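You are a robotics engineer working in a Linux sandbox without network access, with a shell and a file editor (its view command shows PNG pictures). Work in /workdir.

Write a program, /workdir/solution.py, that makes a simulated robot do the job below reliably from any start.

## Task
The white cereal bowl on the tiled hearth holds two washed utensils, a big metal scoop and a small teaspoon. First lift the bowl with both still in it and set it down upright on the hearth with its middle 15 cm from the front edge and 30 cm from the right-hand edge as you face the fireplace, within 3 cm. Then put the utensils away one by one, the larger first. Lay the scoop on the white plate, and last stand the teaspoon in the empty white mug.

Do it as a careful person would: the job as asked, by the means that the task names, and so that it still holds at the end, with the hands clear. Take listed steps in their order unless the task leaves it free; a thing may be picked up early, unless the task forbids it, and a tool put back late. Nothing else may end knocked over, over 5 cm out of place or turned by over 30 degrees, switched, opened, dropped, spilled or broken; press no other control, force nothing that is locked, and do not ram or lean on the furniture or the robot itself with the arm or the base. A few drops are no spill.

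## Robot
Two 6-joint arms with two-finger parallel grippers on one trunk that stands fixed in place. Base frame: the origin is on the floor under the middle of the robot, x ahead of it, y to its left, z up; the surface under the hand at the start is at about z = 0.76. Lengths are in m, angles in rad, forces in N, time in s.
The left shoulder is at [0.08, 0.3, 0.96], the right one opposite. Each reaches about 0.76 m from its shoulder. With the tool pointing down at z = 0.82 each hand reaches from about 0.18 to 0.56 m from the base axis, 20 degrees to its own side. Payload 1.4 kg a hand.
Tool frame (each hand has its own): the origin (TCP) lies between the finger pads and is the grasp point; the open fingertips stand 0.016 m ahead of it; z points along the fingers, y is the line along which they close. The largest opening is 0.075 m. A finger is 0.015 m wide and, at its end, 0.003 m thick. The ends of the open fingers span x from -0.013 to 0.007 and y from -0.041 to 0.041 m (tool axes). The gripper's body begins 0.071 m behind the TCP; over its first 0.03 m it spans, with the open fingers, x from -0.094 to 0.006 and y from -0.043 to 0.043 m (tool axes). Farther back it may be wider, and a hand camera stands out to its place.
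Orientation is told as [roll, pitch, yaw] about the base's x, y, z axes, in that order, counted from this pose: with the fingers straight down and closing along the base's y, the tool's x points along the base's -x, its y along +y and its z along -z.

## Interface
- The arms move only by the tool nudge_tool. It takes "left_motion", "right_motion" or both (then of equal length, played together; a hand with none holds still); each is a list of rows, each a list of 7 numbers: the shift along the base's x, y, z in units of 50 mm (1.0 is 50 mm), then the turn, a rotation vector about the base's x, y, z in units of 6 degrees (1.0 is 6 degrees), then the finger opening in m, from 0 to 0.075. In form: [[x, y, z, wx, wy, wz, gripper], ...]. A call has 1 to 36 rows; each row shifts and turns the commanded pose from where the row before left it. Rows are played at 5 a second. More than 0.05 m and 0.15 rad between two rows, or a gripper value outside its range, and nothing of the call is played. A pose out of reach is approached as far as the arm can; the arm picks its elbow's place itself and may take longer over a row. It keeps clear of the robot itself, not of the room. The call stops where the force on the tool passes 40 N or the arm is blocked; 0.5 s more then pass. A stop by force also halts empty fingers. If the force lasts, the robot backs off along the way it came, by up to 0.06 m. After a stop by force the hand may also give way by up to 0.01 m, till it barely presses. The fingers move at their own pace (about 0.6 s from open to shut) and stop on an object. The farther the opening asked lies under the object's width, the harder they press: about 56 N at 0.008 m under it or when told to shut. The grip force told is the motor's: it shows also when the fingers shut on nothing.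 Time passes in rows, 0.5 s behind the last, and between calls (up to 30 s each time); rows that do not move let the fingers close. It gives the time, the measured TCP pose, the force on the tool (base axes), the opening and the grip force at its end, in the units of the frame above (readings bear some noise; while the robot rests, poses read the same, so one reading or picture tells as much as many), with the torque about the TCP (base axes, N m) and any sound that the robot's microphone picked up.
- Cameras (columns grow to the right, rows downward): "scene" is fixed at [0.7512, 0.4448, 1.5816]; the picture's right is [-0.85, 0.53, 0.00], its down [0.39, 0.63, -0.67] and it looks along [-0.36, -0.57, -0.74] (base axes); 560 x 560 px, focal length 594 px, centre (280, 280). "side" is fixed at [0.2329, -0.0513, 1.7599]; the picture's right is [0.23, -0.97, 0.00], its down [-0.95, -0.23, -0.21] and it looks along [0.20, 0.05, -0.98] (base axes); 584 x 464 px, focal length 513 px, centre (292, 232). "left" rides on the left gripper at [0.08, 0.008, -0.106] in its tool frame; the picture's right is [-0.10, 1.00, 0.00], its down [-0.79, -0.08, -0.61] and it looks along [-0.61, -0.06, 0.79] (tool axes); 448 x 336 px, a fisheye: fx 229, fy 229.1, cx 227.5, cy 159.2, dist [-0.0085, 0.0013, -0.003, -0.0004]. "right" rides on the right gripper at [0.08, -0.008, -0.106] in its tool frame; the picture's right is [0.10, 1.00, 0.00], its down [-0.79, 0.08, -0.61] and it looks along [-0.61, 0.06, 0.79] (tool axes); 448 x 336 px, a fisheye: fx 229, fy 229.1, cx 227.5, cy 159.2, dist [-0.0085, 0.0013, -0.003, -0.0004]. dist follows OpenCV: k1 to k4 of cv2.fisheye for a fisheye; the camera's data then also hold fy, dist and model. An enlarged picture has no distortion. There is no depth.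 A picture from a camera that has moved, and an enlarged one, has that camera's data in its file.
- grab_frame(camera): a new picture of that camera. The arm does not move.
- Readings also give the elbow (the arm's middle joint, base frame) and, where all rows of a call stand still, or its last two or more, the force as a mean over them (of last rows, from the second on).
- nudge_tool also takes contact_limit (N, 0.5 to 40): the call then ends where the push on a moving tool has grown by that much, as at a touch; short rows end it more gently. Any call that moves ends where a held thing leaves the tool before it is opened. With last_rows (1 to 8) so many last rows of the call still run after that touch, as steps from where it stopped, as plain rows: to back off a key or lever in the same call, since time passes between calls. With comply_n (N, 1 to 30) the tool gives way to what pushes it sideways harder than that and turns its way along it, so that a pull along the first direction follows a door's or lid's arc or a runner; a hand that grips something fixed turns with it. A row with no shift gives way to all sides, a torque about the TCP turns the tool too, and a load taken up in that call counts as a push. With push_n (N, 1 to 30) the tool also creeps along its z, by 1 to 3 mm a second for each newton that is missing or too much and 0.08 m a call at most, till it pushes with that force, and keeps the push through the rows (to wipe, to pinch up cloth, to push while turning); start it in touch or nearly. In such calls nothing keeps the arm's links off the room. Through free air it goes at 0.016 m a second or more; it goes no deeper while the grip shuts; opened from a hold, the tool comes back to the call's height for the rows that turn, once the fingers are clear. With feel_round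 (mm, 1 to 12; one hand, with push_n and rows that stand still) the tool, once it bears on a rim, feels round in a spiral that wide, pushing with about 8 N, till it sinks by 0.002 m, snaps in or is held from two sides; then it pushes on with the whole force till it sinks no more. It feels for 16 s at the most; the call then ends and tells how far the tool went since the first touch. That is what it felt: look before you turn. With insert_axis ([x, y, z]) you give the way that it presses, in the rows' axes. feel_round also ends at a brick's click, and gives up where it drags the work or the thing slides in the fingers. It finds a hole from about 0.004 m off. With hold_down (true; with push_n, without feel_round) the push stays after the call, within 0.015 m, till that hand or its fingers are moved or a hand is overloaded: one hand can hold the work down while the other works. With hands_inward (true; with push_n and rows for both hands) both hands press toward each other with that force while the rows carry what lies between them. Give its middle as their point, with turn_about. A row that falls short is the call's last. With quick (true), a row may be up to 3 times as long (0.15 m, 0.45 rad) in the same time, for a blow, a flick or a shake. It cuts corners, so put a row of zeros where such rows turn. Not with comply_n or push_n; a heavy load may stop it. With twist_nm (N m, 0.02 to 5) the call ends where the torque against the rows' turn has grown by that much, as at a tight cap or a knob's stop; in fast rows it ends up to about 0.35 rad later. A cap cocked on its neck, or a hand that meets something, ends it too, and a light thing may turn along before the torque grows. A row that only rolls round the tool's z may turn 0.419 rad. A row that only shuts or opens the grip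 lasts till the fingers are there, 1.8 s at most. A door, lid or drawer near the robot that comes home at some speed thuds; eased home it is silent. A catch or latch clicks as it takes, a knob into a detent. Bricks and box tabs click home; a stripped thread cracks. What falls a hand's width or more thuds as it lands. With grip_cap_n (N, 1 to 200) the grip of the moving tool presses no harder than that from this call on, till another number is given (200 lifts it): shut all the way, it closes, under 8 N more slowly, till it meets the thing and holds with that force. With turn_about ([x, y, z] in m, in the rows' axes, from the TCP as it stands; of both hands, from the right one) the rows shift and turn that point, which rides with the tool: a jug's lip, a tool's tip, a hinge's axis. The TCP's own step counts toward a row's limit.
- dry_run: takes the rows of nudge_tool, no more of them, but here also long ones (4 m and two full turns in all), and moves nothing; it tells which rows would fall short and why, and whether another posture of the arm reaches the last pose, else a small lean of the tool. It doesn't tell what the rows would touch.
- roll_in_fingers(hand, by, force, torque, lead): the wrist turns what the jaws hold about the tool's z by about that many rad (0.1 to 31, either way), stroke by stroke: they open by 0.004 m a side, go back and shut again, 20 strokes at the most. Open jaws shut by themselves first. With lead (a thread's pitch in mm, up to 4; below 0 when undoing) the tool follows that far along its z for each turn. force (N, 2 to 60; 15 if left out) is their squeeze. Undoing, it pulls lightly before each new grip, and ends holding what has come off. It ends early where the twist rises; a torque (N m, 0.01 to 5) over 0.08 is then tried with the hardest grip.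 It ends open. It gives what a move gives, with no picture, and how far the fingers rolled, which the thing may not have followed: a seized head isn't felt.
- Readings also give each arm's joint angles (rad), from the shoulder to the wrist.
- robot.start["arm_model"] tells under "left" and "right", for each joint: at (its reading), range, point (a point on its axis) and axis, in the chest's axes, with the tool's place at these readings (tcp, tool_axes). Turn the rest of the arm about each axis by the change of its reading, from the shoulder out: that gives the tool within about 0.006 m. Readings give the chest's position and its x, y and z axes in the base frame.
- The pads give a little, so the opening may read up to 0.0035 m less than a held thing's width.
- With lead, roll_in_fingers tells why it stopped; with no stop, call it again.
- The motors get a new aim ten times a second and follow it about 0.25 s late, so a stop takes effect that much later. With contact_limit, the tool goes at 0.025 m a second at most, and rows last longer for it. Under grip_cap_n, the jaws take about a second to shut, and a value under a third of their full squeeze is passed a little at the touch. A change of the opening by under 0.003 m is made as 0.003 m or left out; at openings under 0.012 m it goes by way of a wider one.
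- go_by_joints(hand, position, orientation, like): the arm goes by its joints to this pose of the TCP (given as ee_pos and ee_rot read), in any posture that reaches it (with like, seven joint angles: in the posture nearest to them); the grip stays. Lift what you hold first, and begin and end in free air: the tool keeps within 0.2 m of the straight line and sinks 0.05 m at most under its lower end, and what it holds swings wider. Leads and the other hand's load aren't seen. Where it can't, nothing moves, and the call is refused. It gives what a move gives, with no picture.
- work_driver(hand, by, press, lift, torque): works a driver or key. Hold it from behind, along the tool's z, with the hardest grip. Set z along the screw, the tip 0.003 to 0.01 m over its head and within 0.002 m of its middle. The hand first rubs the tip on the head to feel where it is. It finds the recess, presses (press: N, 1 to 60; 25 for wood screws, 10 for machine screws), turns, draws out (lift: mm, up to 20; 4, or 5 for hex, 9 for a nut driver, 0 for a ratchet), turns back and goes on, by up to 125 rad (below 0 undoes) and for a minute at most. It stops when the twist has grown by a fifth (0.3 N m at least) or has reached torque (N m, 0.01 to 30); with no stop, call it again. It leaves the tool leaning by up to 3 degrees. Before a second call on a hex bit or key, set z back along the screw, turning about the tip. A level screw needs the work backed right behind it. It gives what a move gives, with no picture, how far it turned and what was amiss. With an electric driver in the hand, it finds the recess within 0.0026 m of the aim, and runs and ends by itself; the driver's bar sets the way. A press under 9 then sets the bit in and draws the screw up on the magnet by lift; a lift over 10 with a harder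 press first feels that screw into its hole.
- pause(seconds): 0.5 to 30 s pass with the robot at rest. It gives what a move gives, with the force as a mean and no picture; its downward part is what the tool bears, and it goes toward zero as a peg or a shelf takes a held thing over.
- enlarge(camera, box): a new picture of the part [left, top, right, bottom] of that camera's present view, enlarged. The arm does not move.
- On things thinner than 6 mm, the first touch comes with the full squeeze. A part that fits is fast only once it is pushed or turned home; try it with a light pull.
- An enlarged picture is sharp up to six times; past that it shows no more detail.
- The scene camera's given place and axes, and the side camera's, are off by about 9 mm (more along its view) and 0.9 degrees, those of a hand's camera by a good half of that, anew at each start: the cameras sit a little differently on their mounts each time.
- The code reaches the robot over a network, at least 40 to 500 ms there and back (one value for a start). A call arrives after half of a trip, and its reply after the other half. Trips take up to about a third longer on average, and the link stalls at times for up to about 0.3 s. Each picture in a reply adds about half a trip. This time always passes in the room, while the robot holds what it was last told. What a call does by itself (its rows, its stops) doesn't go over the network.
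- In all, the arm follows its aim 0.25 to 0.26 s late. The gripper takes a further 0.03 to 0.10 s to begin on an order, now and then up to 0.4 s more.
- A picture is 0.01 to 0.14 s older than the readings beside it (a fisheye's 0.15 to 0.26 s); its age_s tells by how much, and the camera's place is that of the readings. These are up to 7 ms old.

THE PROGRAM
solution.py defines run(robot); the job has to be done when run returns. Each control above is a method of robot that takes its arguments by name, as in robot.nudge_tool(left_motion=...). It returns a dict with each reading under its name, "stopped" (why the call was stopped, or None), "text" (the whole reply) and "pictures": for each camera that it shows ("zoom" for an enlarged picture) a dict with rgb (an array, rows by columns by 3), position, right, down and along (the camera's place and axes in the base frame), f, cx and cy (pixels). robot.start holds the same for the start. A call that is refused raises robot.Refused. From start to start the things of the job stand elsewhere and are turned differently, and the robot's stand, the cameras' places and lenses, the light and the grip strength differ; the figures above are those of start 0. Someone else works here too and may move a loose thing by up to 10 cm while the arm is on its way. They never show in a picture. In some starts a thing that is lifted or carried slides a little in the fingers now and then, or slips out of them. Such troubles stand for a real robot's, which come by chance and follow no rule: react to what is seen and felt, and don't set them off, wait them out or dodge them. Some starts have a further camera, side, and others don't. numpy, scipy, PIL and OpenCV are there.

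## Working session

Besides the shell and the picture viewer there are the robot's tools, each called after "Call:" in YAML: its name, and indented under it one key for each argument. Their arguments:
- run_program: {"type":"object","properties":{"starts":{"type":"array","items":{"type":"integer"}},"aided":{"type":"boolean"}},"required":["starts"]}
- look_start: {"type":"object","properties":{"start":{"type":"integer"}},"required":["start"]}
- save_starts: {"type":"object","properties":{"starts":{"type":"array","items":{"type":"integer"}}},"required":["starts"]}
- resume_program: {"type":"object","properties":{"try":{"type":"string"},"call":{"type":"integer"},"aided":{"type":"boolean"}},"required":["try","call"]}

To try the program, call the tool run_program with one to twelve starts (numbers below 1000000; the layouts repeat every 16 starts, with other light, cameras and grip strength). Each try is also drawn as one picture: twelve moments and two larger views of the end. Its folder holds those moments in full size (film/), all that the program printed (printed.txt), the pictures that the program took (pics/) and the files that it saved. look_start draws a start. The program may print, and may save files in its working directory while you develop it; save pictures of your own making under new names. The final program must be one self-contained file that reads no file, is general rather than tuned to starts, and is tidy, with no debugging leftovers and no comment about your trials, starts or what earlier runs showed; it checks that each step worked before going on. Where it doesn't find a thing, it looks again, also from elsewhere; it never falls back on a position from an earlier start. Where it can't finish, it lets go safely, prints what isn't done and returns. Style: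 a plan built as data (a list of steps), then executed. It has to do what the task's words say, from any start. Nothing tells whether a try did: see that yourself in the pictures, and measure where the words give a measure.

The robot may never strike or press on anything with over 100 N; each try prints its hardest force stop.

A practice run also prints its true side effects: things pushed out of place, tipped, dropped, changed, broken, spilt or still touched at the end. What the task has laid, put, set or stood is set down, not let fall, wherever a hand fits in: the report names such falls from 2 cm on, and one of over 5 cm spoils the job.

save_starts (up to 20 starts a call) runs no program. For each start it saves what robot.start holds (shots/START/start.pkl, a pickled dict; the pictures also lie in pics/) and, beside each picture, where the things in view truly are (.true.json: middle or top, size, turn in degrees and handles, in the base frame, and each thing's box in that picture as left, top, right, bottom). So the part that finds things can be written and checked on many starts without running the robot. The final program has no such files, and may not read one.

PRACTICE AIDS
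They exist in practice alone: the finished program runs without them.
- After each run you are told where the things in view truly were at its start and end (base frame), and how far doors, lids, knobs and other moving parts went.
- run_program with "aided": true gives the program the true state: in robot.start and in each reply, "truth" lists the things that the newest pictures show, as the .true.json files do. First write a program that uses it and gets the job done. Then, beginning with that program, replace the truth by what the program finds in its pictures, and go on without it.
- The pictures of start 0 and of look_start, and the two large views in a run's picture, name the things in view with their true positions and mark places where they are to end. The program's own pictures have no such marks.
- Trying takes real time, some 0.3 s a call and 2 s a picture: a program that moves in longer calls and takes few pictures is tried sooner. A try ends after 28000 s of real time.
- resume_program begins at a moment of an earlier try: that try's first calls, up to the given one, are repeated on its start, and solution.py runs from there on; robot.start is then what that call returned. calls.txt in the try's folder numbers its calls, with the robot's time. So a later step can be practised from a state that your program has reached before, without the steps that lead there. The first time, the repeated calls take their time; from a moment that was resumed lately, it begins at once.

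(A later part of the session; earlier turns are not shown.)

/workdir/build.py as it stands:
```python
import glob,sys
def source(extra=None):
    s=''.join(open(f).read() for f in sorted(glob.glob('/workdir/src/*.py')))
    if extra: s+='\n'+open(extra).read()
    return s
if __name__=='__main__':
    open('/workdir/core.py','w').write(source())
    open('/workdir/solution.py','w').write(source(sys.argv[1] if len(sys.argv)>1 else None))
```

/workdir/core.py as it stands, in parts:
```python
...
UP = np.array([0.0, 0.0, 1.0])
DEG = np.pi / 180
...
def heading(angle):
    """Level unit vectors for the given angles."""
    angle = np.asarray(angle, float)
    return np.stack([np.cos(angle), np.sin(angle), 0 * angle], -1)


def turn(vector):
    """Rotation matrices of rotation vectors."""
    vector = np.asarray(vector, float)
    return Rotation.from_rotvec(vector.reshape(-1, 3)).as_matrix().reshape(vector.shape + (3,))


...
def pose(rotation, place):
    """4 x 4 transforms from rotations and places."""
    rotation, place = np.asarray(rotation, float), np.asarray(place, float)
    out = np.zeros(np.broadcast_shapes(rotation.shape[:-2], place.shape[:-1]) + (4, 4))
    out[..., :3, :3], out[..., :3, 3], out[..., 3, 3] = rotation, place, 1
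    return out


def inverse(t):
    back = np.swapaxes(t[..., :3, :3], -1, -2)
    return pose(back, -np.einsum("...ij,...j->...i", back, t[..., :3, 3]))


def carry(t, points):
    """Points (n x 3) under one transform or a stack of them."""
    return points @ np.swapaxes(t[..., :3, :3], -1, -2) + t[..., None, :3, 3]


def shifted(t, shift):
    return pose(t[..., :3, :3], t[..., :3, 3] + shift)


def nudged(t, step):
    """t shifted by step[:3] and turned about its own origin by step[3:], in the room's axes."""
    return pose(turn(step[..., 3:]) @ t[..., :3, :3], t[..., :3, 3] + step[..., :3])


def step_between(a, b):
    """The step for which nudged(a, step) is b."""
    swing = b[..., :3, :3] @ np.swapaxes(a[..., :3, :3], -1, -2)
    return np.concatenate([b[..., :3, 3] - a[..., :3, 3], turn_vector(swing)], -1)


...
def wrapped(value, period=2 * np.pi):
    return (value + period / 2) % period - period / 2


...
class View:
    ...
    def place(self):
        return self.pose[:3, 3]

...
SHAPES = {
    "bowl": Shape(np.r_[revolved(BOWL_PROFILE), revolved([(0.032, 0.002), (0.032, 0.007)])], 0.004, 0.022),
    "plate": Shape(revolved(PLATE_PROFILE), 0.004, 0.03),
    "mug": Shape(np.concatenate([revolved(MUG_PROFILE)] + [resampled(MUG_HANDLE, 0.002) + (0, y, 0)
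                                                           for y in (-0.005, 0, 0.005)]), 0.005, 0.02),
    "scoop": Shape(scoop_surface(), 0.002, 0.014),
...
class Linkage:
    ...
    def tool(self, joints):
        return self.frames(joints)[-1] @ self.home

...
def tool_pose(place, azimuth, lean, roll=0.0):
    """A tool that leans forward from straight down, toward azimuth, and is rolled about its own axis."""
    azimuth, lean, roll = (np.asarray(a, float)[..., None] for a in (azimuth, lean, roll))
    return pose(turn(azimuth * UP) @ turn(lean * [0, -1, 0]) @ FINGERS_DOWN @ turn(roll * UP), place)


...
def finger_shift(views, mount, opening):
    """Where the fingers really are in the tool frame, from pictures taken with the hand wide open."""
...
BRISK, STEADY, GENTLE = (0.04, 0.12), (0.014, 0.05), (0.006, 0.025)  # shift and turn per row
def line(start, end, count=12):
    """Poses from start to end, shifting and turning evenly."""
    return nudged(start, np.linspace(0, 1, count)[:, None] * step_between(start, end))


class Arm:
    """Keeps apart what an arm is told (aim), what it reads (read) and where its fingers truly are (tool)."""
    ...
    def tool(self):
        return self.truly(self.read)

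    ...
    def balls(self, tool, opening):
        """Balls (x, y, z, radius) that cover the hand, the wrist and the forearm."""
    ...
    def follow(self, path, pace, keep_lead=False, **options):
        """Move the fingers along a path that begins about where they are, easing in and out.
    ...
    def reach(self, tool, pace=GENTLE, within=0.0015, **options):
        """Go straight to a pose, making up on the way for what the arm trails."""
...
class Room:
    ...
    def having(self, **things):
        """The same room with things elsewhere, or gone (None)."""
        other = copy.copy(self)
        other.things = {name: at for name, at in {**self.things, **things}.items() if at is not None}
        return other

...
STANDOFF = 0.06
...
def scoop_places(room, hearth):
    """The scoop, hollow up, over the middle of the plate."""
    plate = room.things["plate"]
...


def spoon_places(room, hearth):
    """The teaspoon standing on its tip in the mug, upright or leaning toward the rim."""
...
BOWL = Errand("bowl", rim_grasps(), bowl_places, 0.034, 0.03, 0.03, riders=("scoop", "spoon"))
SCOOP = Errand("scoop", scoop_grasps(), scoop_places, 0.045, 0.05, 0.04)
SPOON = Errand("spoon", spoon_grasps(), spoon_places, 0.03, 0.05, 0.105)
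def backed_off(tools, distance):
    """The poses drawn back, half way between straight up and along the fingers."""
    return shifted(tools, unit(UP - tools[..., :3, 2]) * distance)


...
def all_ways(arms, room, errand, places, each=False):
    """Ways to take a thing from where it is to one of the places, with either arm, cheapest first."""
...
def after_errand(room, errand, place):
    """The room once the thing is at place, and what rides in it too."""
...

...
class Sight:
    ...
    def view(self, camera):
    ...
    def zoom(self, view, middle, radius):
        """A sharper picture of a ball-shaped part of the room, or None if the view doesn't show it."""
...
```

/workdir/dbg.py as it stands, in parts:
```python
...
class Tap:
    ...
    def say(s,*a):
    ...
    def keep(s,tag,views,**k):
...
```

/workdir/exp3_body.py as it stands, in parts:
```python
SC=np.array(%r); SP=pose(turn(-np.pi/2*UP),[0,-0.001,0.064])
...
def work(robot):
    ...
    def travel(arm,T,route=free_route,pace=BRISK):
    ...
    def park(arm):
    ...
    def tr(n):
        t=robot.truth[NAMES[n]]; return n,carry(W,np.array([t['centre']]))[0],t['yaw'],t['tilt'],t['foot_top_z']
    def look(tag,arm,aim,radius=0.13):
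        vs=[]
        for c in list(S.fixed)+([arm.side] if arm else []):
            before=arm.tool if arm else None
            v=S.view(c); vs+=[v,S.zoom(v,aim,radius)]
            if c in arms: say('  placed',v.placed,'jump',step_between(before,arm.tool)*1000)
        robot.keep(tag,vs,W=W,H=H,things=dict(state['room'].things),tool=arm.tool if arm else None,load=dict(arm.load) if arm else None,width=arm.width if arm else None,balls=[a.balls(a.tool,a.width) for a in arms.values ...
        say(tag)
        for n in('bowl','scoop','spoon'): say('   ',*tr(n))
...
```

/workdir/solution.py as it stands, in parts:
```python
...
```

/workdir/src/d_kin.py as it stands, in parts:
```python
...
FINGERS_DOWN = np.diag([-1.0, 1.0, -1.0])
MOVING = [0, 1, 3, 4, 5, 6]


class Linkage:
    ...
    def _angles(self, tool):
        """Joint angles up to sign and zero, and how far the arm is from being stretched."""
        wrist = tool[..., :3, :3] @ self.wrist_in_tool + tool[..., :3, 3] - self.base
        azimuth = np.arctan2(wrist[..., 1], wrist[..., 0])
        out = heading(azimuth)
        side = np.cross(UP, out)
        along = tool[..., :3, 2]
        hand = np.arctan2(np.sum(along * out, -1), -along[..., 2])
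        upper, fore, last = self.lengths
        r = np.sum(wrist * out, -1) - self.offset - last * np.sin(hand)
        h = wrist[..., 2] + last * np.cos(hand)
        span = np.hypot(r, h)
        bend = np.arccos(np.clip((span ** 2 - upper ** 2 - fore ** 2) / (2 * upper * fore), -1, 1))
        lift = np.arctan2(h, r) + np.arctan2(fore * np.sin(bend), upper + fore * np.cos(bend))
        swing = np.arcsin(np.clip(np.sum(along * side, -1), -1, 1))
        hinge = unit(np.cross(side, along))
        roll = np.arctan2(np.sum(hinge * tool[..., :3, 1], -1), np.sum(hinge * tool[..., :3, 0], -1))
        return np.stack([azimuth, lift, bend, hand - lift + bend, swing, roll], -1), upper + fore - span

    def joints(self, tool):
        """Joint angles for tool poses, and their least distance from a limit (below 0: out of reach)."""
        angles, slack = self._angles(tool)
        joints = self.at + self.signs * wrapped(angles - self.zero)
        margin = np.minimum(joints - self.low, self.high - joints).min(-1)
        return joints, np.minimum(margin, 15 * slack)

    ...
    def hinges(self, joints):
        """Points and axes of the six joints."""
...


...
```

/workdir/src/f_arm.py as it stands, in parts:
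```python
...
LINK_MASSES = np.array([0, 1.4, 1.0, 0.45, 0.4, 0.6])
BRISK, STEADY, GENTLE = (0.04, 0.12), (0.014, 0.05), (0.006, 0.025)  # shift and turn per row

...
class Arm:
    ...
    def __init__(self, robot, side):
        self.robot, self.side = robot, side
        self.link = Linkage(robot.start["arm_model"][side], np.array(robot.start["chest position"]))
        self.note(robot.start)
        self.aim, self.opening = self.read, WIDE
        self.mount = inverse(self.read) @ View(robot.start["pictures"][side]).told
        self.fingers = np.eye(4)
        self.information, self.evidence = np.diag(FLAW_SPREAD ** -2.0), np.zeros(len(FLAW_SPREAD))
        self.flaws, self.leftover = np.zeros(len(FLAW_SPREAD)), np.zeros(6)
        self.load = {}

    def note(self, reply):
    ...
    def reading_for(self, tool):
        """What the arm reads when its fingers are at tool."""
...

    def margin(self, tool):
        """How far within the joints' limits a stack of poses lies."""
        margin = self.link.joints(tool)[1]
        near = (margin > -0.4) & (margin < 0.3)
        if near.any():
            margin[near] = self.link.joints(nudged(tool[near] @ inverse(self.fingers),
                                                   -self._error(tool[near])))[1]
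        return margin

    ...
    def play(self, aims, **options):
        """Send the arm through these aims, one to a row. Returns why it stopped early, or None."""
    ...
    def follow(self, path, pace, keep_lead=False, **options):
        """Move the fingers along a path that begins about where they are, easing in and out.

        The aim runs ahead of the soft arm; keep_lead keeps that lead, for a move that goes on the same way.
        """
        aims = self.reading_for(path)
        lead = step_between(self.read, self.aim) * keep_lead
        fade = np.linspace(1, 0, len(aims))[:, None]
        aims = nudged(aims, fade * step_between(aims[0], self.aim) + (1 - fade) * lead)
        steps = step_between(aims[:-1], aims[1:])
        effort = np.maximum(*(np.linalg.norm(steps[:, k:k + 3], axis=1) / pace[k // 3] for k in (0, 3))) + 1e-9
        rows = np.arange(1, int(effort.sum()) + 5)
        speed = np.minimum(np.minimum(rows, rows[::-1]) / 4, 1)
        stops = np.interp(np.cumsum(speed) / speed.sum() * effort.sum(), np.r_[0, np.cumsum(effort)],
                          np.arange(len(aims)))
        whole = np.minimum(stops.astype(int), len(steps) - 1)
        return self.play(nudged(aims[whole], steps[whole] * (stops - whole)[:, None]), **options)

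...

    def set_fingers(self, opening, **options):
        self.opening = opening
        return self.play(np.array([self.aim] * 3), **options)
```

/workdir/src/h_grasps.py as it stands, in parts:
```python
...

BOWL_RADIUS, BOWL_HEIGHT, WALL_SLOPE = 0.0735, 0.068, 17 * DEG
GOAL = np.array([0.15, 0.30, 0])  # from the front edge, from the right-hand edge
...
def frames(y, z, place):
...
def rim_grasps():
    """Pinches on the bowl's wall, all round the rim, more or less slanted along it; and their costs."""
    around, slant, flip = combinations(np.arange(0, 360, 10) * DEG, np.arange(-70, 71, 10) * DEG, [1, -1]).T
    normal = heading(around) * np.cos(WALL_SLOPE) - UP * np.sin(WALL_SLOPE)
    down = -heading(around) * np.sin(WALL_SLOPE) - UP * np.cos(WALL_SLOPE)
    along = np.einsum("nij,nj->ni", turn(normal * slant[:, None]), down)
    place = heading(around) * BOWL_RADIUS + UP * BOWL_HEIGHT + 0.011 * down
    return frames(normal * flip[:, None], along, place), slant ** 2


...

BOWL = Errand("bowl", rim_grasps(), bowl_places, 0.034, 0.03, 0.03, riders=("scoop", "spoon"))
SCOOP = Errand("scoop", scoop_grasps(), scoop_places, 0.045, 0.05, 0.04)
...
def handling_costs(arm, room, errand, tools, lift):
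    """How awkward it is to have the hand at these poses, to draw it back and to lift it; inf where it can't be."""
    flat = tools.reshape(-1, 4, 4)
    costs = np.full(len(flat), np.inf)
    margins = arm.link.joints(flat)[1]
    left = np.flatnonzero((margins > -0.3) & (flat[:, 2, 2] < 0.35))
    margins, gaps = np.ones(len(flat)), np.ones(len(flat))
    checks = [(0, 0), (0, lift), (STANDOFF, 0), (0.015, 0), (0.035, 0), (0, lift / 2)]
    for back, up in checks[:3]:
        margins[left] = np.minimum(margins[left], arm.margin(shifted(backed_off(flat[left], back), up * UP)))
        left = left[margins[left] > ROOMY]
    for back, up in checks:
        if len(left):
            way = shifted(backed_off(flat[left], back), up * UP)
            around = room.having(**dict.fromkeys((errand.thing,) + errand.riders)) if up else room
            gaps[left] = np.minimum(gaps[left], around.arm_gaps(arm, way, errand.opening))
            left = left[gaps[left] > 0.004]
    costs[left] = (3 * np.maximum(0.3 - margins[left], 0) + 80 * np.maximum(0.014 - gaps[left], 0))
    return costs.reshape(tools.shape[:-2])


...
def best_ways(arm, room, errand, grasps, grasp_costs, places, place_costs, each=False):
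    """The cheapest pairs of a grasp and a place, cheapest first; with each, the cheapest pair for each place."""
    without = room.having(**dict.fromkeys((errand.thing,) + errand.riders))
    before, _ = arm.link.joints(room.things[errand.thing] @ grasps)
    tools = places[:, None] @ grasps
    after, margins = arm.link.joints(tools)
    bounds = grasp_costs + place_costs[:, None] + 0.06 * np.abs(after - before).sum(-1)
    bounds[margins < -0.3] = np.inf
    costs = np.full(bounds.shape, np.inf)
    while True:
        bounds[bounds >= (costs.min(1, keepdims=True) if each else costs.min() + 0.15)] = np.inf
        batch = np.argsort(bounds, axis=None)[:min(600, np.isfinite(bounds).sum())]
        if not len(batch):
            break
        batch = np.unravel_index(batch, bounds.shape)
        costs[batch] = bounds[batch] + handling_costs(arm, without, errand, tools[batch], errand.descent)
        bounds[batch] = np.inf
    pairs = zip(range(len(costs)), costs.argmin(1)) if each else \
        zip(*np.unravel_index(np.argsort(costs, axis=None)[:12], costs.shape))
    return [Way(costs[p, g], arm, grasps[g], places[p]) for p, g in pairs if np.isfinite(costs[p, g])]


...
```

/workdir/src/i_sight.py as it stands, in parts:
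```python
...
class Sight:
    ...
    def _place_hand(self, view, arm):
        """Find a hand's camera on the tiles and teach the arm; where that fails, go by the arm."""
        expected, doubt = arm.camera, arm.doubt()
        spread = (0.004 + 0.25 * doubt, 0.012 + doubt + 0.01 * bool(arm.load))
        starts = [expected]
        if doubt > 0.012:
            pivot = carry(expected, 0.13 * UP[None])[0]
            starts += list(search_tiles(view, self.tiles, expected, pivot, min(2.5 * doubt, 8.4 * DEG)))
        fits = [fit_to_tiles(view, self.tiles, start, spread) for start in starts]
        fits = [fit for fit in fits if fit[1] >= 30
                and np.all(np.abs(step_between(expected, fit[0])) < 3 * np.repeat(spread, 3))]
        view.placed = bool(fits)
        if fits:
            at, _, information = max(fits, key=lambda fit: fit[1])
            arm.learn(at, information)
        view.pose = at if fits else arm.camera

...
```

View /workdir/v/m.png

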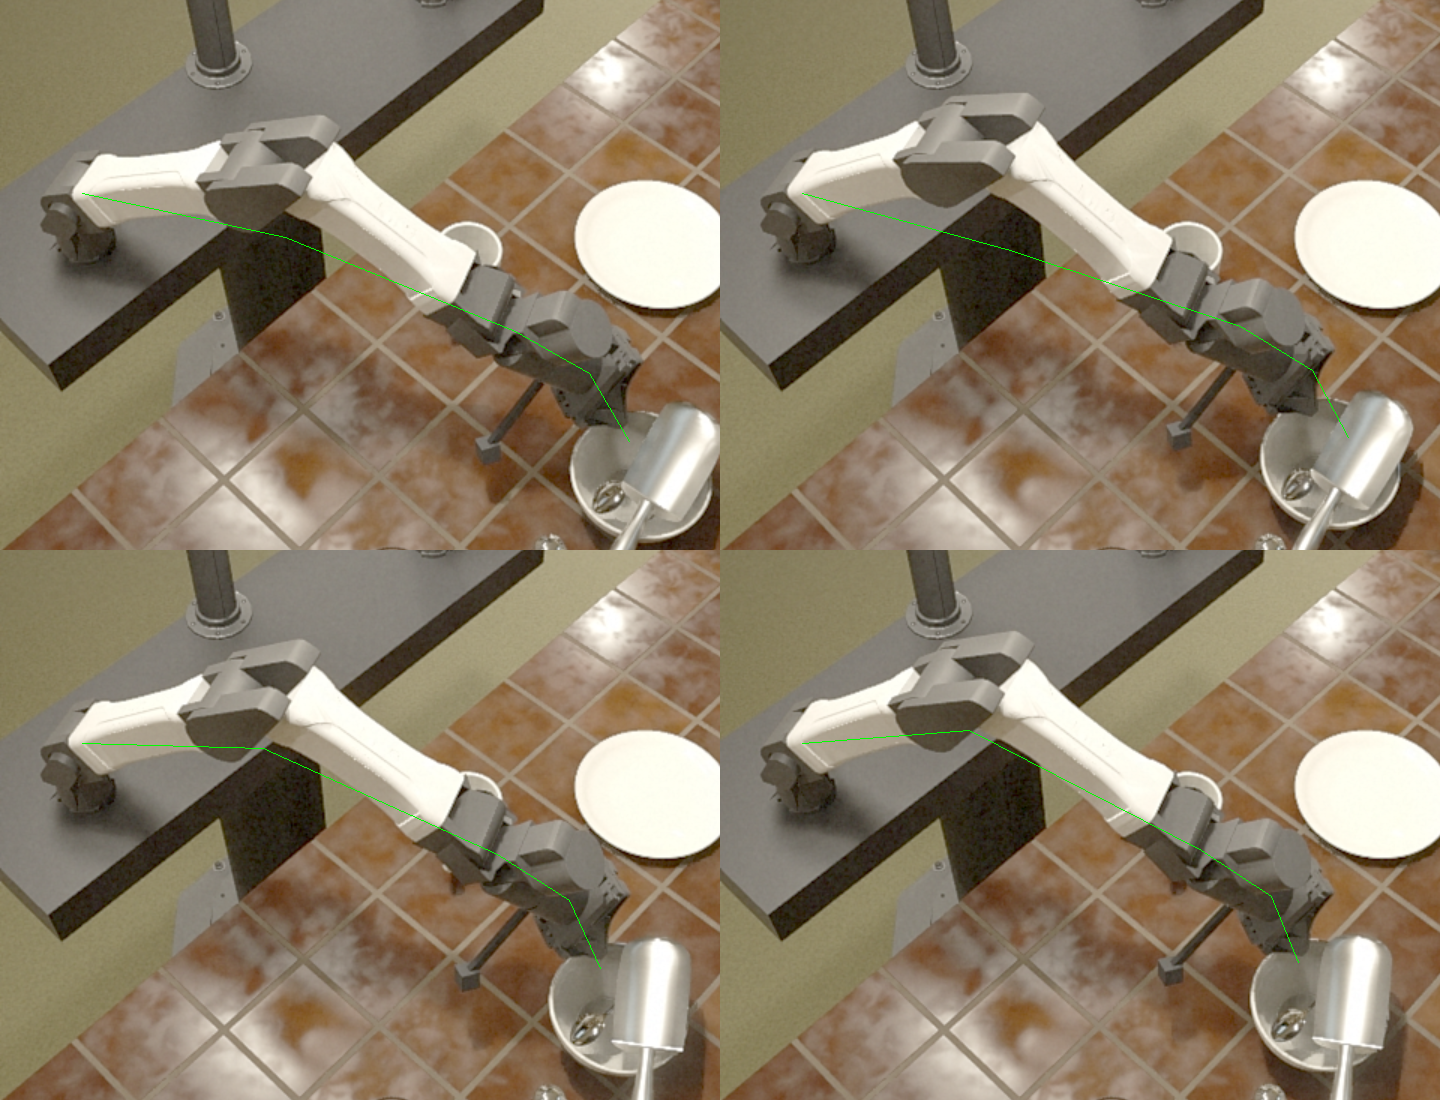

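```bash
cd /workdir && python3 - <<'EOF'
s=open('src/d_kin.py').read()
s=s.replace("swing, roll], -1), upper + fore - span","swing, roll], -1), np.where(\n            bend > 0, bend, 10 * (upper + fore - span))")
s=s.replace('"""Joint angles up to sign and zero, and how far the arm is from being stretched."""','"""Joint angles up to sign and zero, and the elbow\'s bend (below 0: beyond a straight arm)."""')
s=s.replace("angles, slack = self._angles(tool)","angles, bend = self._angles(tool)")
s=s.replace("np.minimum(margin, 15 * slack)","np.minimum(margin, bend - LEAST_BEND)")
s=s.replace("MOVING = [0, 1, 3, 4, 5, 6]\n","MOVING = [0, 1, 3, 4, 5, 6]\nLEAST_BEND = 0.52  # with a straighter elbow the readings can't be trusted\n")
open('src/d_kin.py','w').write(s)

s=open('src/f_arm.py').read()
s=s.replace("BRISK, STEADY","STIFFNESS = np.array([80, 80, 80, 10, 10, 10])  # of the joints, N m / rad\nWEIGHTS = {\"bowl\": (3.0, (0, 0, 0.03)), \"scoop\": (1.0, (-0.03, 0, 0)), \"spoon\": (0.2, (0, 0, 0))}  # N, and where\nBRISK, STEADY")
s=s.replace("        near = (margin > -0.4) & (margin < 0.3)","        near = (margin > -0.8) & (margin < 0.6)")
s=s.replace('''    def margin(self, tool):''','''    def sag(self, read):
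        """How far the weight of the load pulls the soft arm from its aim."""
        points, axes = self.link.hinges(self.link.joints(read)[0])
        torques = np.zeros(axes.shape[:-1])
        for name, held in self.load.items() if self.bearing else ():
            weight, middle = WEIGHTS[name]
            torques += np.sum(np.cross(carry(read @ held, np.array([middle])) - points, -weight * UP) * axes, -1)
        by_joint = np.concatenate([np.cross(axes, read[..., None, :3, 3] - points), axes], -1)
        return np.sum(by_joint * (torques / STIFFNESS)[..., None], -2)

    def margin(self, tool):''')
s=s.replace("        self.load = {}\n","        self.load, self.bearing = {}, False\n")
s=s.replace('''        aims = self.reading_for(path)
        lead = step_between(self.read, self.aim) * keep_lead
''','''        reads = self.reading_for(path)
        aims = nudged(reads, -self.sag(reads))
        lead = (step_between(self.read, self.aim) + self.sag(self.read)) * keep_lead
        lead = np.clip(lead, -MOST_LEAD, MOST_LEAD)
''')
s=s.replace("BRISK, STEADY, GENTLE =","MOST_LEAD = np.repeat([0.018, 0.07], 3)\nBRISK, STEADY, GENTLE =")
s=s.replace('''    def set_fingers(self, opening, **options):
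        self.opening = opening
        return self.play(np.array([self.aim] * 3), **options)
''','''    def set_fingers(self, *openings):
        """Go through these openings, one to a row, with the arm at rest."""
        self.opening = openings[-1]
        rows = [[0.0] * 6 + [float(opening)] for opening in openings + openings[-1:] * 2]
        self.note(self.robot.nudge_tool(**{self.side + "_motion": rows}))
''')
open('src/f_arm.py','w').write(s)

s=open('src/h_grasps.py').read()
s=s.replace("0.0735, 0.068, 17 * DEG","0.0735, 0.068, 21 * DEG")
s=s.replace("np.arange(-70, 71, 10) * DEG, [1, -1]).T","np.arange(-80, 81, 10) * DEG, [1, -1]).T")
s=s.replace('''    place = heading(around) * BOWL_RADIUS + UP * BOWL_HEIGHT + 0.011 * down
    return frames(normal * flip[:, None], along, place), slant ** 2''','''    place = heading(around) * BOWL_RADIUS + UP * BOWL_HEIGHT + 0.011 * down
    return frames(normal * flip[:, None], along, place) @ pose(np.eye(3), (0.005, 0, 0)), slant ** 2''')
s=s.replace("(margins > -0.3)","(margins > -0.8)").replace("bounds[margins < -0.3]","bounds[margins < -0.8]")
s=s.replace("bowl_places, 0.034,","bowl_places, 0.04,")
open('src/h_grasps.py','w').write(s)
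s=open('src/i_sight.py').read()
s=s.replace("fit[1] >= 30","fit[1] >= (30 if doubt > 0.012 else 20)")
open('src/i_sight.py','w').write(s)
EOF
python3 build.py; (python3 t_plan.py 0 1 3 4 6 15 > /tmp/p1 2>&1 & python3 t_plan.py 8 9 10 11 14 > /tmp/p2 2>&1; wait; cat /tmp/p1 /tmp/p2 | grep -v "time\|spoon")
```

```text
== 0 28 0.1
  bowl r 0.23 z[ 0.32  0.23 -0.92]->[ 0.06  0.39 -0.92] at[-6.97 -0.73  5.85] spin 45
  scoop r 0.96 z[ 0.31  0.21 -0.93]->[ 0.56  0.02 -0.83] at[6.5 0.  0. ]
== 1 27 0.1
  bowl l 0.89 z[ 0.27 -0.64 -0.72]->[ 0.27 -0.64 -0.72] at[-6.84  0.38  5.47] spin 0
  scoop r 1.38 z[ 0.56  0.14 -0.82]->[ 0.65  0.29 -0.7 ] at[6.5 0.  0. ]
== 3 8 0.0
  bowl only l 1.06 z[ 0.76 -0.25 -0.6 ]->[ 0.53 -0.6  -0.6 ] at[-6.77 -0.87  5.42]
== 4 11 0.0
  bowl l 0.70 z[ 0.62  0.32 -0.72]->[ 0.59 -0.38 -0.72] at[-5.49  4.1   5.47] spin -60
  scoop l 2.27 z[ 0.62 -0.66 -0.42]->[ 0.54  0.81 -0.25] at[5.5 0.  0. ]
== 6 10 0.0
  bowl r 1.37 z[ 0.58  0.55 -0.6 ]->[ 0.42  0.68 -0.6 ] at[-6.07  3.13  5.42] spin 15
  scoop r 1.34 z[ 0.41  0.43 -0.8 ]->[ 0.65  0.28 -0.71] at[6.5 0.  0. ]
== 15 25 0.1
  bowl l 0.65 z[ 0.38 -0.59 -0.72]->[ 0.04 -0.7  -0.72] at[-6.8  -0.81  5.47] spin -30
  scoop r 1.69 z[ 0.3   0.82 -0.48]->[ 0.66  0.48 -0.57] at[6.5 0.  0. ]
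== 8 29 0.1
  bowl l 1.45 z[ 0.36 -0.71 -0.6 ]->[ 0.67 -0.44 -0.6 ] at[-6.77 -0.87  5.42] spin 30
  scoop r 1.81 z[ 0.56  0.53 -0.64]->[ 0.78  0.39 -0.5 ] at[6.5 0.  0. ]
== 9 17 0.1
  bowl r 1.28 z[ 0.48  0.64 -0.6 ]->[ 0.48  0.64 -0.6 ] at[-6.52  2.03  5.42] spin 0
  scoop r 1.41 z[ 0.51  0.31 -0.8 ]->[ 0.67  0.18 -0.72] at[5.5 0.  0. ]
== 10 12 0.1
  bowl l 0.46 z[ 0.57 -0.13 -0.81]->[ 0.02 -0.59 -0.81] at[-6.87  0.43  5.54] spin -75
  scoop l 1.74 z[ 0.74 -0.22 -0.64]->[ 0.34  0.81 -0.49] at[5.5 0.  0. ]
== 11 28 0.1
  bowl l 1.12 z[ 0.58 -0.55 -0.6 ]->[ 0.23 -0.77 -0.6 ] at[-6.07 -3.13  5.42] spin -30
  scoop r 1.43 z[ 0.13  0.78 -0.62]->[ 0.35  0.6  -0.72] at[6.5 0.  0. ]
== 14 26 0.1
  bowl r 0.93 z[ 0.48  0.51 -0.72]->[ 0.33  0.62 -0.72] at[-6.56  1.98  5.47] spin 15
  scoop r 0.92 z[ 0.37  0.02 -0.93]->[ 0.53  0.16 -0.83] at[6.5 0.  0. ]
```

```bash
cd /workdir && cat >> dbg.py <<'EOF'
_play=Arm.play
def _logged_play(self,aims,**o):
    before=self.read; stop=_play(self,aims,**o); r=self.robot.last
    self.robot.log.append(dict(tag='play',n=self.robot.n,side=self.side,aims=aims,before=before,read=self.read,tool=self.tool,q=r[self.side+'_joint angles'],force=r[self.side+'_contact_force'],load=dict(self.load),bearing=self.bearing,width=self.width,stop=stop,truth=dict(self.robot.truth)))
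    return stop
Arm.play=_logged_play
EOF
python3 - <<'EOF'
s=open('/workdir/exp3_body.py').read()
a=s.index("    def look(tag,arm")
s=s[:a]+'''    full={}
    def look(tag,arm,aim,radius=0.14,wide=False):
        vs=[]
        for c in S.fixed:
            if wide or c not in full: full[c]=S.view(c); vs.append(full[c])
            vs.append(S.zoom(full[c],aim,radius))
        if arm:
            before=arm.tool; vs.append(S.view(arm.side)); say('  placed',vs[-1].placed,'jump',step_between(before,arm.tool)*1000)
        robot.keep(tag,vs,W=W,H=H,things=dict(state['room'].things),tool=arm.tool if arm else None,load=dict(arm.load) if arm else None,width=arm.width if arm else None,balls=[a.balls(a.tool,a.width) for a in arms.values()])
        say(tag,*[x for n in('bowl','scoop','spoon') for x in tr(n)[1:4]])
    def sync():
        room=state['room']; new={}
        for n in('bowl','scoop','spoon','plate','mug'):
            _,c,yaw,tilt,_=tr(n); P=room.things[n]
            if n in('scoop','spoon'):
                d=wrapped(yaw*DEG+np.arctan2(W[1,0],W[0,0])-np.arctan2(P[1,0],P[0,0])); P=pose(turn(d*UP)@P[:3,:3],P[:3,3])
                X=SHAPES[n].surface; m=carry(P,((X.min(0)+X.max(0))/2)[None])[0]; P=shifted(P,(c-m)*[1,1,n=='spoon'])
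            elif n=='mug': P=pose(turn(yaw*DEG*UP),np.r_[c[:2],0.76]-0.0185*heading(yaw*DEG))
            else: P=pose(P[:3,:3],np.r_[c[:2],0.76])
            if np.linalg.norm(P[:3,3]-room.things[n][:3,3])>0.012: say('MOVED',n,P[:3,3]-room.things[n][:3,3])
            new[n]=P
        state['room']=room.having(**new); return state['room']
    for arm in arms.values():
        sg=1 if arm.side=='left' else -1; vs=[S.view(arm.side)]
        arm.follow(line(arm.tool,tool_pose([0.42,sg*0.3,0.97],0,0.15)),BRISK)
        for p in [([0.5,sg*0.17,1.0],-sg*0.5,0.6,0.8),([0.52,sg*0.3,1.0],sg*0.3,0.6,-0.8)]:
            travel(arm,tool_pose(*p)); b=arm.tool; vs.append(S.view(arm.side))
        arm.fingers=finger_shift(vs,arm.mount,arm.width); say('fingers',step_between(np.eye(4),arm.fingers)*1000)
        robot.keep('survey '+arm.side,vs,W=W,H=H); park(arm)
    look('start',None,room.things['bowl'][:3,3]+0.06*UP,wide=True)
    todo=[BOWL,SCOOP,SPOON]; turns=0
    while todo:
        errand=todo.pop(0); room=sync(); name=errand.thing
        ways=all_ways(arms.values(),room,errand,errand.places(room,H),each=errand is BOWL)
        if not ways: say('no way',name); return
        way=ways[0]
        if errand is BOWL:
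            best=np.inf
            for w in ways:
                if w.cost+1>best: break
                r1=after_errand(room,BOWL,w.place); a=all_ways(arms.values(),r1,SCOOP,scoop_places(r1,H))
                if not a: continue
                r2=after_errand(r1,SCOOP,a[0].place); b=all_ways(arms.values(),r2,SPOON,spoon_places(r2,H))
                if b and w.cost+a[0].cost+b[0].cost<best: best=w.cost+a[0].cost+b[0].cost; way=w
            if best==np.inf and turns<2: turns+=1; todo.insert(0,BOWL)
        arm=way.arm; T=room.things[name]@way.grasp; say('WAY',name,arm.side,round(way.cost,2),T[:3,2],way.grasp[:3,3],arm.link.joints(T)[0])
        arm.opening=errand.opening
        travel(arm,backed_off(T,STANDOFF))
        look('before '+name,arm,carry(room.things[name],SHAPES[name].surface).mean(0))
        room=sync(); T2=room.things[name]@way.grasp
        if np.linalg.norm(T2[:3,3]-T[:3,3])>0.015: todo.insert(0,errand); continue
        T=T2
        arm.reach(backed_off(T,STANDOFF-0.02),within=0.004); arm.reach(T,within=0.002); say('miss',step_between(arm.tool,T)*1000)
        b=arm.tool; arm.set_fingers(*np.arange(0.028,-0.001,-0.004).clip(0)); say('width',arm.width,'pulled',step_between(b,arm.tool)*1000,*tr(name)[1:4])
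        if arm.width<0.001: say('EMPTY'); look('empty '+name,arm,T[:3,3]); return
        arm.load={n:inverse(arm.tool)@room.things[n] for n in (name,)+errand.riders}; arm.bearing=True
        U=shifted(arm.tool,errand.rise*UP); stop=arm.follow(line(arm.tool,U),GENTLE); say('lift miss',step_between(arm.tool,U)*1000,arm.width,*tr(name)[1:4])
        look('lifted '+name,arm,carry(arm.tool@arm.load[name],SHAPES[name].surface).mean(0))
        P=way.place@inverse(arm.load[name]); V=shifted(P,errand.descent*UP)
        if not stop: stop=travel(arm,V,level_route,STEADY) if errand is BOWL else travel(arm,V,pace=(0.025,0.08))
        say('carried miss',step_between(arm.tool,V)*1000,arm.width)
        look('over '+name,arm,carry(arm.tool@arm.load[name],SHAPES[name].surface).mean(0),wide=errand is not BOWL)
        if stop or arm.width<0.001: say('LOST'); look('lost',arm,tr(name)[1],wide=True); return
        arm.reach(shifted(P,0.8*errand.descent*UP),within=0.004)
        arm.reach(shifted(P,0.002*UP),within=0.003); say('miss',step_between(arm.tool,P)*1000,arm.width,*tr(name)[1:4])
        arm.bearing=False; arm.follow(line(arm.tool,P),GENTLE); say('set',step_between(arm.tool,P)*1000,robot.last[arm.side+'_contact_force'],*tr(name)[1:4])
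        arm.set_fingers(arm.width+0.004,arm.width+0.008,errand.opening); arm.load={}; state['room']=after_errand(room,errand,way.place)
        arm.follow(line(arm.tool,backed_off(P,STANDOFF)),STEADY)
        park(arm)
        look('after '+name,None,carry(way.place,SHAPES[name].surface).mean(0))
'''
open('/workdir/exp4_body.py','w').write(s)
import sys; sys.path.insert(0,'/workdir')
from t_plan import SC
open('/workdir/exp4.py','w').write(open('/workdir/dbg.py').read()+s.replace('%r',repr(SC.round(5).tolist())))
EOF
python3 build.py exp4.py
```

```text
(no output)
```

Call:
run_program:
  starts: [19,20,24,25,26,22,17,18]
  aided: true

```text
start 19: the program ran to its end; ended at 158 s after 100 calls; force stops 0; side effects: none; picture: runs/010_start19/film.png
truly, at the start (base frame, m): cereal bowl middle [0.744, 0.362, 0.794], turned -45.0 degrees; hearth front strip top [0.173, 0.385, 0.76], turned -45.0 degrees; popcorn scoop middle [0.765, 0.378, 0.841], turned -31.0 degrees; side plate middle [0.518, 0.419, 0.77], turned -45.0 degrees; teaspoon middle [0.745, 0.361, 0.824], turned -45.0 degrees; mug middle [0.491, 0.135, 0.807], turned -167.0 degrees; orange can ring pull middle [0.589, 0.633, 0.888], turned to -0.0 degrees (shut 0.0, open 100.0); orange drink can middle [0.586, 0.631, 0.825], turned -63.0 degrees; popcorn bowl middle [0.303, 0.709, 0.825], turned -45.0 degrees; salt shaker middle [0.829, 0.249, 0.804], turned -45.0 degrees
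truly, at the end (base frame, m): cereal bowl middle [0.637, -0.075, 0.794], turned -82.0 degrees; hearth front strip top [0.173, 0.385, 0.76], turned -45.0 degrees; popcorn scoop middle [0.668, -0.088, 0.84], turned -67.0 degrees; side plate middle [0.518, 0.419, 0.77], turned -45.0 degrees; teaspoon middle [0.637, -0.076, 0.824], turned -82.0 degrees; mug middle [0.491, 0.135, 0.807], turned -167.0 degrees; popcorn bowl middle [0.303, 0.709, 0.825], turned -45.0 degrees; orange drink can middle [0.586, 0.631, 0.825], turned -63.0 degrees; cassette slot flap middle [0.619, 0.795, 0.959], turned to -0.0 degrees (shut 0.0, open 90.0)
truly, parts that move: orange can ring pull turns from 0 (shut) to 100 (open) degrees: -0 at the start, -0 to -0 on the way, -0 at the end; cassette slot flap turns from 0 (shut) to 90 (open) degrees: -0 at the start, -0 to -0 on the way, -0 at the end; recorder rewind button slides from 0 (shut) to 2 (open) mm: -0 at the start, -0 to -0 on the way, -0 at the end; recorder play button slides from 0 (shut) to 2 (open) mm: -0 at the start, -0 to -0 on the way, -0 at the end; recorder eject button slides from 0 (shut) to 2 (open) mm: -0 at the start, -0 to -0 on the way, -0 at the end; selector sixth input button slides from 0 (shut) to 3 (open) mm: -0 at the start, -0 to -0 on the way, -0 at the end

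start 20: the program ran to its end; ended at 180 s after 107 calls; force stops 0; side effects: none; picture: runs/010_start20/film.png
truly, at the start (base frame, m): cereal bowl middle [0.71, 0.137, 0.794], turned -90.0 degrees; hearth front strip top [0.495, 0.45, 0.76], turned -90.0 degrees; popcorn scoop middle [0.735, 0.133, 0.841], turned -77.0 degrees; side plate middle [0.533, 0.449, 0.77], turned -124.0 degrees; teaspoon middle [0.71, 0.136, 0.824], turned -90.0 degrees; mug middle [0.469, 0.233, 0.807], turned 94.0 degrees; tumbler middle [0.71, -0.25, 0.806], turned -90.0 degrees; salt shaker middle [0.69, -0.003, 0.804], turned -90.0 degrees
truly, at the end (base frame, m): cereal bowl middle [0.495, -0.197, 0.794], turned -157.0 degrees; hearth front strip top [0.495, 0.45, 0.76], turned -90.0 degrees; popcorn scoop middle [0.575, 0.437, 0.787], turned -13.0 degrees; side plate middle [0.533, 0.449, 0.77], turned -124.0 degrees; teaspoon middle [0.488, 0.226, 0.832], turned -169.0 degrees; mug middle [0.469, 0.233, 0.807], turned 94.0 degrees

start 24: the program ran to its end; ended at 187 s after 107 calls; force stops 0; side effects: none; picture: runs/010_start24/film.png
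truly, at the start (base frame, m): cereal bowl middle [0.709, 0.03, 0.794], turned -90.0 degrees; hearth front strip top [0.395, 0.45, 0.76], turned -90.0 degrees; popcorn scoop middle [0.734, 0.026, 0.841], turned -77.0 degrees; side plate middle [0.46, 0.301, 0.77], turned 161.0 degrees; teaspoon middle [0.709, 0.029, 0.824], turned -90.0 degrees; mug middle [0.335, 0.068, 0.807], turned 127.0 degrees; tumbler middle [0.61, -0.25, 0.806], turned -90.0 degrees; salt shaker middle [0.689, -0.11, 0.804], turned -90.0 degrees; popcorn bowl middle [0.715, 0.587, 0.825], turned -90.0 degrees
truly, at the end (base frame, m): cereal bowl middle [0.409, -0.191, 0.794], turned -63.0 degrees; hearth front strip top [0.395, 0.45, 0.76], turned -90.0 degrees; popcorn scoop middle [0.479, 0.273, 0.788], turned -70.0 degrees; side plate middle [0.46, 0.301, 0.77], turned 161.0 degrees; teaspoon middle [0.362, 0.069, 0.832], turned -120.0 degrees; mug middle [0.335, 0.068, 0.807], turned 127.0 degrees
truly, parts that move: orange can ring pull turns from 0 (shut) to 100 (open) degrees: -0 at the start, -0 to -0 on the way, -0 at the end

start 25: the program ran to its end; ended at 179 s after 107 calls; force stops 0; side effects: none; picture: runs/010_start25/film.png
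truly, at the start (base frame, m): cereal bowl middle [0.718, -0.07, 0.794], turned -90.0 degrees; hearth front strip top [0.395, 0.35, 0.76], turned -90.0 degrees; popcorn scoop middle [0.743, -0.074, 0.841], turned -77.0 degrees; side plate middle [0.524, 0.219, 0.77], turned -9.0 degrees; teaspoon middle [0.718, -0.071, 0.824], turned -90.0 degrees; mug middle [0.401, -0.011, 0.807], turned -65.0 degrees; tumbler middle [0.61, -0.35, 0.806], turned -90.0 degrees; salt shaker middle [0.698, -0.21, 0.804], turned -90.0 degrees; popcorn bowl middle [0.715, 0.487, 0.825], turned -90.0 degrees
truly, at the end (base frame, m): cereal bowl middle [0.388, -0.3, 0.794], turned -85.0 degrees; hearth front strip top [0.395, 0.35, 0.76], turned -90.0 degrees; popcorn scoop middle [0.538, 0.197, 0.79], turned -74.0 degrees; side plate middle [0.524, 0.219, 0.77], turned -9.0 degrees; teaspoon middle [0.384, 0.029, 0.833], turned -74.0 degrees; mug middle [0.401, -0.011, 0.807], turned -65.0 degrees; tumbler middle [0.61, -0.35, 0.806], turned -90.0 degrees
truly, parts that move: orange can ring pull turns from 0 (shut) to 100 (open) degrees: -0 at the start, -0 to -0 on the way, -0 at the end; recorder record button slides from 0 (shut) to 2 (open) mm: -0 at the start, -0 to -0 on the way, -0 at the end; recorder pause button slides from 0 (shut) to 2 (open) mm: -0 at the start, -0 to -0 on the way, -0 at the end; recorder stop button slides from 0 (shut) to 2 (open) mm: -0 at the start, -0 to -0 on the way, -0 at the end

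start 26: the program ran to its end; ended at 83 s after 47 calls; force stops 0; side effects: none; picture: runs/010_start26/film.png
truly, at the start (base frame, m): cereal bowl middle [0.687, 0.447, 0.794], turned -45.0 degrees; hearth front strip top [0.103, 0.456, 0.76], turned -45.0 degrees; popcorn scoop middle [0.708, 0.462, 0.841], turned -32.0 degrees; side plate middle [0.461, 0.503, 0.77], turned -45.0 degrees; teaspoon middle [0.688, 0.446, 0.824], turned -45.0 degrees; mug middle [0.45, 0.199, 0.807], turned -143.0 degrees; popcorn bowl middle [0.232, 0.779, 0.825], turned -45.0 degrees; orange can ring pull middle [0.518, 0.704, 0.888], turned to -0.0 degrees (shut 0.0, open 100.0); orange drink can middle [0.515, 0.702, 0.825], turned -63.0 degrees
truly, at the end (base frame, m): cereal bowl middle [0.564, 0.001, 0.794], turned -90.0 degrees; hearth front strip top [0.103, 0.456, 0.76], turned -45.0 degrees; popcorn scoop middle [0.592, -0.009, 0.84], turned -76.0 degrees; side plate middle [0.461, 0.503, 0.77], turned -45.0 degrees; teaspoon middle [0.564, 0.0, 0.824], turned -91.0 degrees; mug middle [0.45, 0.199, 0.807], turned -143.0 degrees; popcorn bowl middle [0.232, 0.779, 0.825], turned -45.0 degrees; orange can ring pull middle [0.518, 0.704, 0.888], turned to -0.0 degrees (shut 0.0, open 100.0); orange drink can middle [0.515, 0.702, 0.825], turned -63.0 degrees; cassette slot flap middle [0.548, 0.866, 0.959], turned to -0.0 degrees (shut 0.0, open 90.0)
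truly, parts that move: orange can ring pull turns from 0 (shut) to 100 (open) degrees: -0 at the start, -0 to -0 on the way, -0 at the end; cassette slot flap turns from 0 (shut) to 90 (open) degrees: -0 at the start, -0 to -0 on the way, -0 at the end; recorder counter reset button slides from 0 (shut) to 2 (open) mm: -0 at the start, -0 to -0 on the way, -0 at the end; television power button slides from 0 (shut) to 3 (open) mm: -0 at the start, -0 to -0 on the way, -0 at the end

start 22: the program ran to its end; ended at 66 s after 41 calls; force stops 0; side effects: snack bowl is still touched; picture: runs/010_start22/film.png
truly, at the start (base frame, m): cereal bowl middle [0.71, -0.03, 0.794], turned -90.0 degrees; hearth front strip top [0.495, 0.35, 0.76], turned -90.0 degrees; popcorn scoop middle [0.734, -0.033, 0.841], turned -78.0 degrees; side plate middle [0.556, 0.211, 0.77], turned 151.0 degrees; teaspoon middle [0.71, -0.031, 0.824], turned -90.0 degrees; mug middle [0.451, -0.147, 0.807], turned 177.0 degrees; tumbler middle [0.71, -0.35, 0.806], turned -90.0 degrees; salt shaker middle [0.69, -0.17, 0.804], turned -90.0 degrees
truly, at the end (base frame, m): cereal bowl middle [0.703, -0.034, 0.796], turned -89.0 degrees; hearth front strip top [0.495, 0.35, 0.76], turned -90.0 degrees; popcorn scoop middle [0.723, -0.034, 0.844], turned -75.0 degrees; side plate middle [0.556, 0.211, 0.77], turned 151.0 degrees; teaspoon middle [0.702, -0.033, 0.826], turned -89.0 degrees; mug middle [0.451, -0.147, 0.807], turned 177.0 degrees; salt shaker middle [0.69, -0.17, 0.804], turned -90.0 degrees; tumbler middle [0.71, -0.35, 0.806], turned -90.0 degrees; orange drink can middle [0.961, 0.232, 0.825], turned -108.0 degrees

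start 17: the program ran to its end; ended at 72 s after 44 calls; force stops 0; side effects: cereal bowl was let fall 4 cm into its place; picture: runs/010_start17/film.png
truly, at the start (base frame, m): cereal bowl middle [0.66, 0.088, 0.794], turned -90.0 degrees; hearth front strip top [0.445, 0.4, 0.76], turned -90.0 degrees; popcorn scoop middle [0.683, 0.085, 0.841], turned -79.0 degrees; side plate middle [0.448, 0.282, 0.77], turned 81.0 degrees; teaspoon middle [0.66, 0.087, 0.824], turned -90.0 degrees; mug middle [0.399, 0.035, 0.807], turned 134.0 degrees; tumbler middle [0.66, -0.3, 0.806], turned -90.0 degrees; salt shaker middle [0.64, -0.052, 0.804], turned -90.0 degrees; popcorn bowl middle [0.765, 0.537, 0.825], turned -90.0 degrees
truly, at the end (base frame, m): cereal bowl middle [0.51, 0.108, 0.794], turned -90.0 degrees; hearth front strip top [0.445, 0.4, 0.76], turned -90.0 degrees; popcorn scoop middle [0.642, 0.011, 0.781], turned -127.0 degrees; side plate middle [0.448, 0.282, 0.77], turned 81.0 degrees; teaspoon middle [0.606, 0.085, 0.768], turned -104.0 degrees; mug middle [0.398, 0.034, 0.807], turned 133.0 degrees; salt shaker middle [0.647, -0.061, 0.804], turned -67.0 degrees; tumbler middle [0.66, -0.3, 0.806], turned -90.0 degrees; orange can ring pull middle [0.914, 0.281, 0.888], turned to -0.0 degrees (shut 0.0, open 100.0); orange drink can middle [0.911, 0.282, 0.825], turned -108.0 degrees
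truly, parts that move: orange can ring pull turns from 0 (shut) to 100 (open) degrees: -0 at the start, -0 to -0 on the way, -0 at the end

start 18: the program ran to its end; ended at 153 s after 100 calls; force stops 0; side effects: teaspoon is still touched; picture: runs/010_start18/film.png
truly, at the start (base frame, m): cereal bowl middle [0.578, -0.02, 0.794], turned -90.0 degrees; hearth front strip top [0.445, 0.4, 0.76], turned -90.0 degrees; popcorn scoop middle [0.604, -0.024, 0.841], turned -76.0 degrees; side plate middle [0.43, 0.258, 0.77], turned -139.0 degrees; teaspoon middle [0.578, -0.021, 0.824], turned -90.0 degrees; mug middle [0.382, -0.032, 0.807], turned 75.0 degrees; salt shaker middle [0.558, -0.16, 0.804], turned -90.0 degrees; tumbler middle [0.66, -0.3, 0.806], turned -90.0 degrees; popcorn bowl middle [0.765, 0.537, 0.825], turned -90.0 degrees
truly, at the end (base frame, m): cereal bowl middle [0.451, -0.245, 0.794], turned -45.0 degrees; hearth front strip top [0.445, 0.4, 0.76], turned -90.0 degrees; popcorn scoop middle [0.465, 0.25, 0.788], turned -41.0 degrees; side plate middle [0.43, 0.258, 0.77], turned -139.0 degrees; teaspoon middle [0.42, -0.223, 0.815], turned -43.0 degrees; mug middle [0.382, -0.032, 0.807], turned 75.0 degrees; salt shaker middle [0.558, -0.16, 0.804], turned -90.0 degrees; tumbler middle [0.66, -0.3, 0.806], turned -90.0 degrees
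truly, parts that move: orange can ring pull turns from 0 (shut) to 100 (open) degrees: -0 at the start, -0 to -0 on the way, -0 at the end
```

```bash
cd /workdir && for s in 17 22 26 19 18; do echo "== $s"; tail -2 runs/010_start$s/printed.txt | cut -c1-200; grep -v "placed True\|fingers\|\] start" runs/010_start$s/log.txt | sed -E 's/ +/ /g; s/\[ /[/g' | cut -c1-190 | tail -$([ $s = 17 ] && echo 14 || echo 7); done
```

```text
== 17
[20 t=32] WAY bowl left 0.55 [0.462 0.132 -0.877] [-0.058 0.039 0.059] [0.443 0.986 1.174 0.592 1.893 -1.642]
[24 t=44] before bowl [0.668 0.105 0.794] -90.0 0 [0.691 0.103 0.841] -79.0 21 [0.668 0.104 0.824] -90.0 0
[30 t=57] miss [-1.363 -0.296 -0.465 -3.317 0.096 -2.196]
[31 t=60] width 0.0151 pulled [-0.601 0.314 -1.3 -6.137 3.412 3.403] [0.667 0.098 0.794] -99.0 1
[32 t=64] lift miss [3.444 -3.642 16.986 -17.642 -30.42 0.556] 0.0151 [0.66 0.101 0.801] -99.0 2
[35 t=64] lifted bowl [0.661 0.101 0.801] -99.0 2 [0.687 0.09 0.847] -84.0 22 [0.661 0.099 0.832] -100.0 7
[36 t=69] STOP stopped in row 13 (left hand): the held thing left the tool; the commanded pose is now the measured one
[36 t=69] carried miss [-98.299 -235.302 -93.355 62.377 75.555 -616.085] 0.0
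[39 t=69] over bowl [0.518 0.124 0.794] -90.0 0 [0.65 0.028 0.781] -127.0 0 [0.614 0.102 0.768] -104.0 176
[39 t=69] LOST
[44 t=69] lost [0.518 0.124 0.794] -90.0 0 [0.65 0.028 0.781] -127.0 0 [0.614 0.102 0.768] -104.0 176
== 22
[30 t=61] STOP stopped in row 18 (right hand): the arm was blocked; the commanded pose is now the measured one
[30 t=61] lift miss [8.953 4.284 29.578 21.565 -74.161 7.595] 0.0114 [0.723 -0.036 0.796] -89.0 3
[33 t=61] lifted bowl [0.723 -0.036 0.796] -89.0 3 [0.743 -0.036 0.844] -75.0 19 [0.722 -0.035 0.826] -89.0 3
[33 t=61] carried miss [-199.733 -265.758 29.951 17.267 -73.509 8.615] 0.0114
[36 t=61] over bowl [0.723 -0.036 0.796] -89.0 3 [0.743 -0.036 0.844] -75.0 19 [0.722 -0.035 0.826] -89.0 3
[36 t=61] LOST
[41 t=61] lost [0.723 -0.036 0.796] -89.0 3 [0.743 -0.036 0.844] -75.0 19 [0.722 -0.035 0.826] -89.0 3
== 26
[33 t=53] lifted bowl [0.667 0.454 0.804] -45.0 2 [0.688 0.466 0.852] -32.0 19 [0.667 0.453 0.835] -46.0 1
[35 t=63] carried miss [-0.535 -1.559 -3.422 -0.202 1.713 -2.508] 0.01
[38 t=63] over bowl [0.557 0.013 0.834] -90.0 4 [0.578 0.007 0.883] -77.0 17 [0.554 0.012 0.864] -91.0 1
[41 t=69] miss [-1.382 -0.097 -1.841 0.205 6.714 -1.941] 0.01 [0.557 0.009 0.8 ] -90.0 4
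[42 t=72] set [2.174 -1.235 1.977 -2.832 -6.593 -5.707] [1.8, -0.9, -0.5] [0.554 0.01 0.796] -90.0 4
[47 t=82] after bowl [0.555 0.009 0.794] -90.0 0 [0.583 -0.001 0.84 ] -76.0 21 [0.555 0.008 0.824] -91.0 3
[47 t=82] no way scoop
== 19
[88 t=141] carried miss [3.456 0.776 14.396 12.788 -29.822 1.649] 0.0115
[91 t=141] over bowl [0.621 -0.076 0.808] -81.0 1 [0.652 -0.089 0.854] -68.0 19 [0.621 -0.077 0.839] -82.0 4
[94 t=147] miss [-0.703 -0.846 -4.404 -2.103 3.115 -1.249] 0.0115 [0.625 -0.074 0.801] -81.0 3
[95 t=149] set [2.866 1.263 0.344 4.396 -11.469 -1.104] [3.9, 2.1, 2.4] [0.622 -0.075 0.795] -81.0 3
[100 t=157] after bowl [0.623 -0.075 0.794] -82.0 0 [0.655 -0.088 0.84 ] -67.0 20 [0.623 -0.076 0.824] -82.0 6
[100 t=157] MOVED scoop [0. -0.013 0. ]
[100 t=157] no way scoop
== 18
[87 t=151] STOP stopped in row 10 (right hand): the held thing left the tool; the commanded pose is now the measured one
[87 t=151] lift miss [3.897 1.258 14.613 5.762 -12.135 -3.945] 0.0016 [0.42 -0.224 0.815] -43.0 91
[90 t=151] lifted spoon [0.451 -0.246 0.794] -45.0 0 [0.469 0.249 0.788] -41.0 6 [0.42 -0.224 0.815] -43.0 91
[90 t=151] carried miss [-4.447 149.818 157.17 1565.04 482.144 -891.822] 0.0016
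[95 t=151] over spoon [0.451 -0.246 0.794] -45.0 0 [0.469 0.249 0.788] -41.0 6 [0.42 -0.224 0.815] -43.0 91
[95 t=151] LOST
[100 t=151] lost [0.451 -0.246 0.794] -45.0 0 [0.469 0.249 0.788] -41.0 6 [0.42 -0.224 0.815] -43.0 91
```

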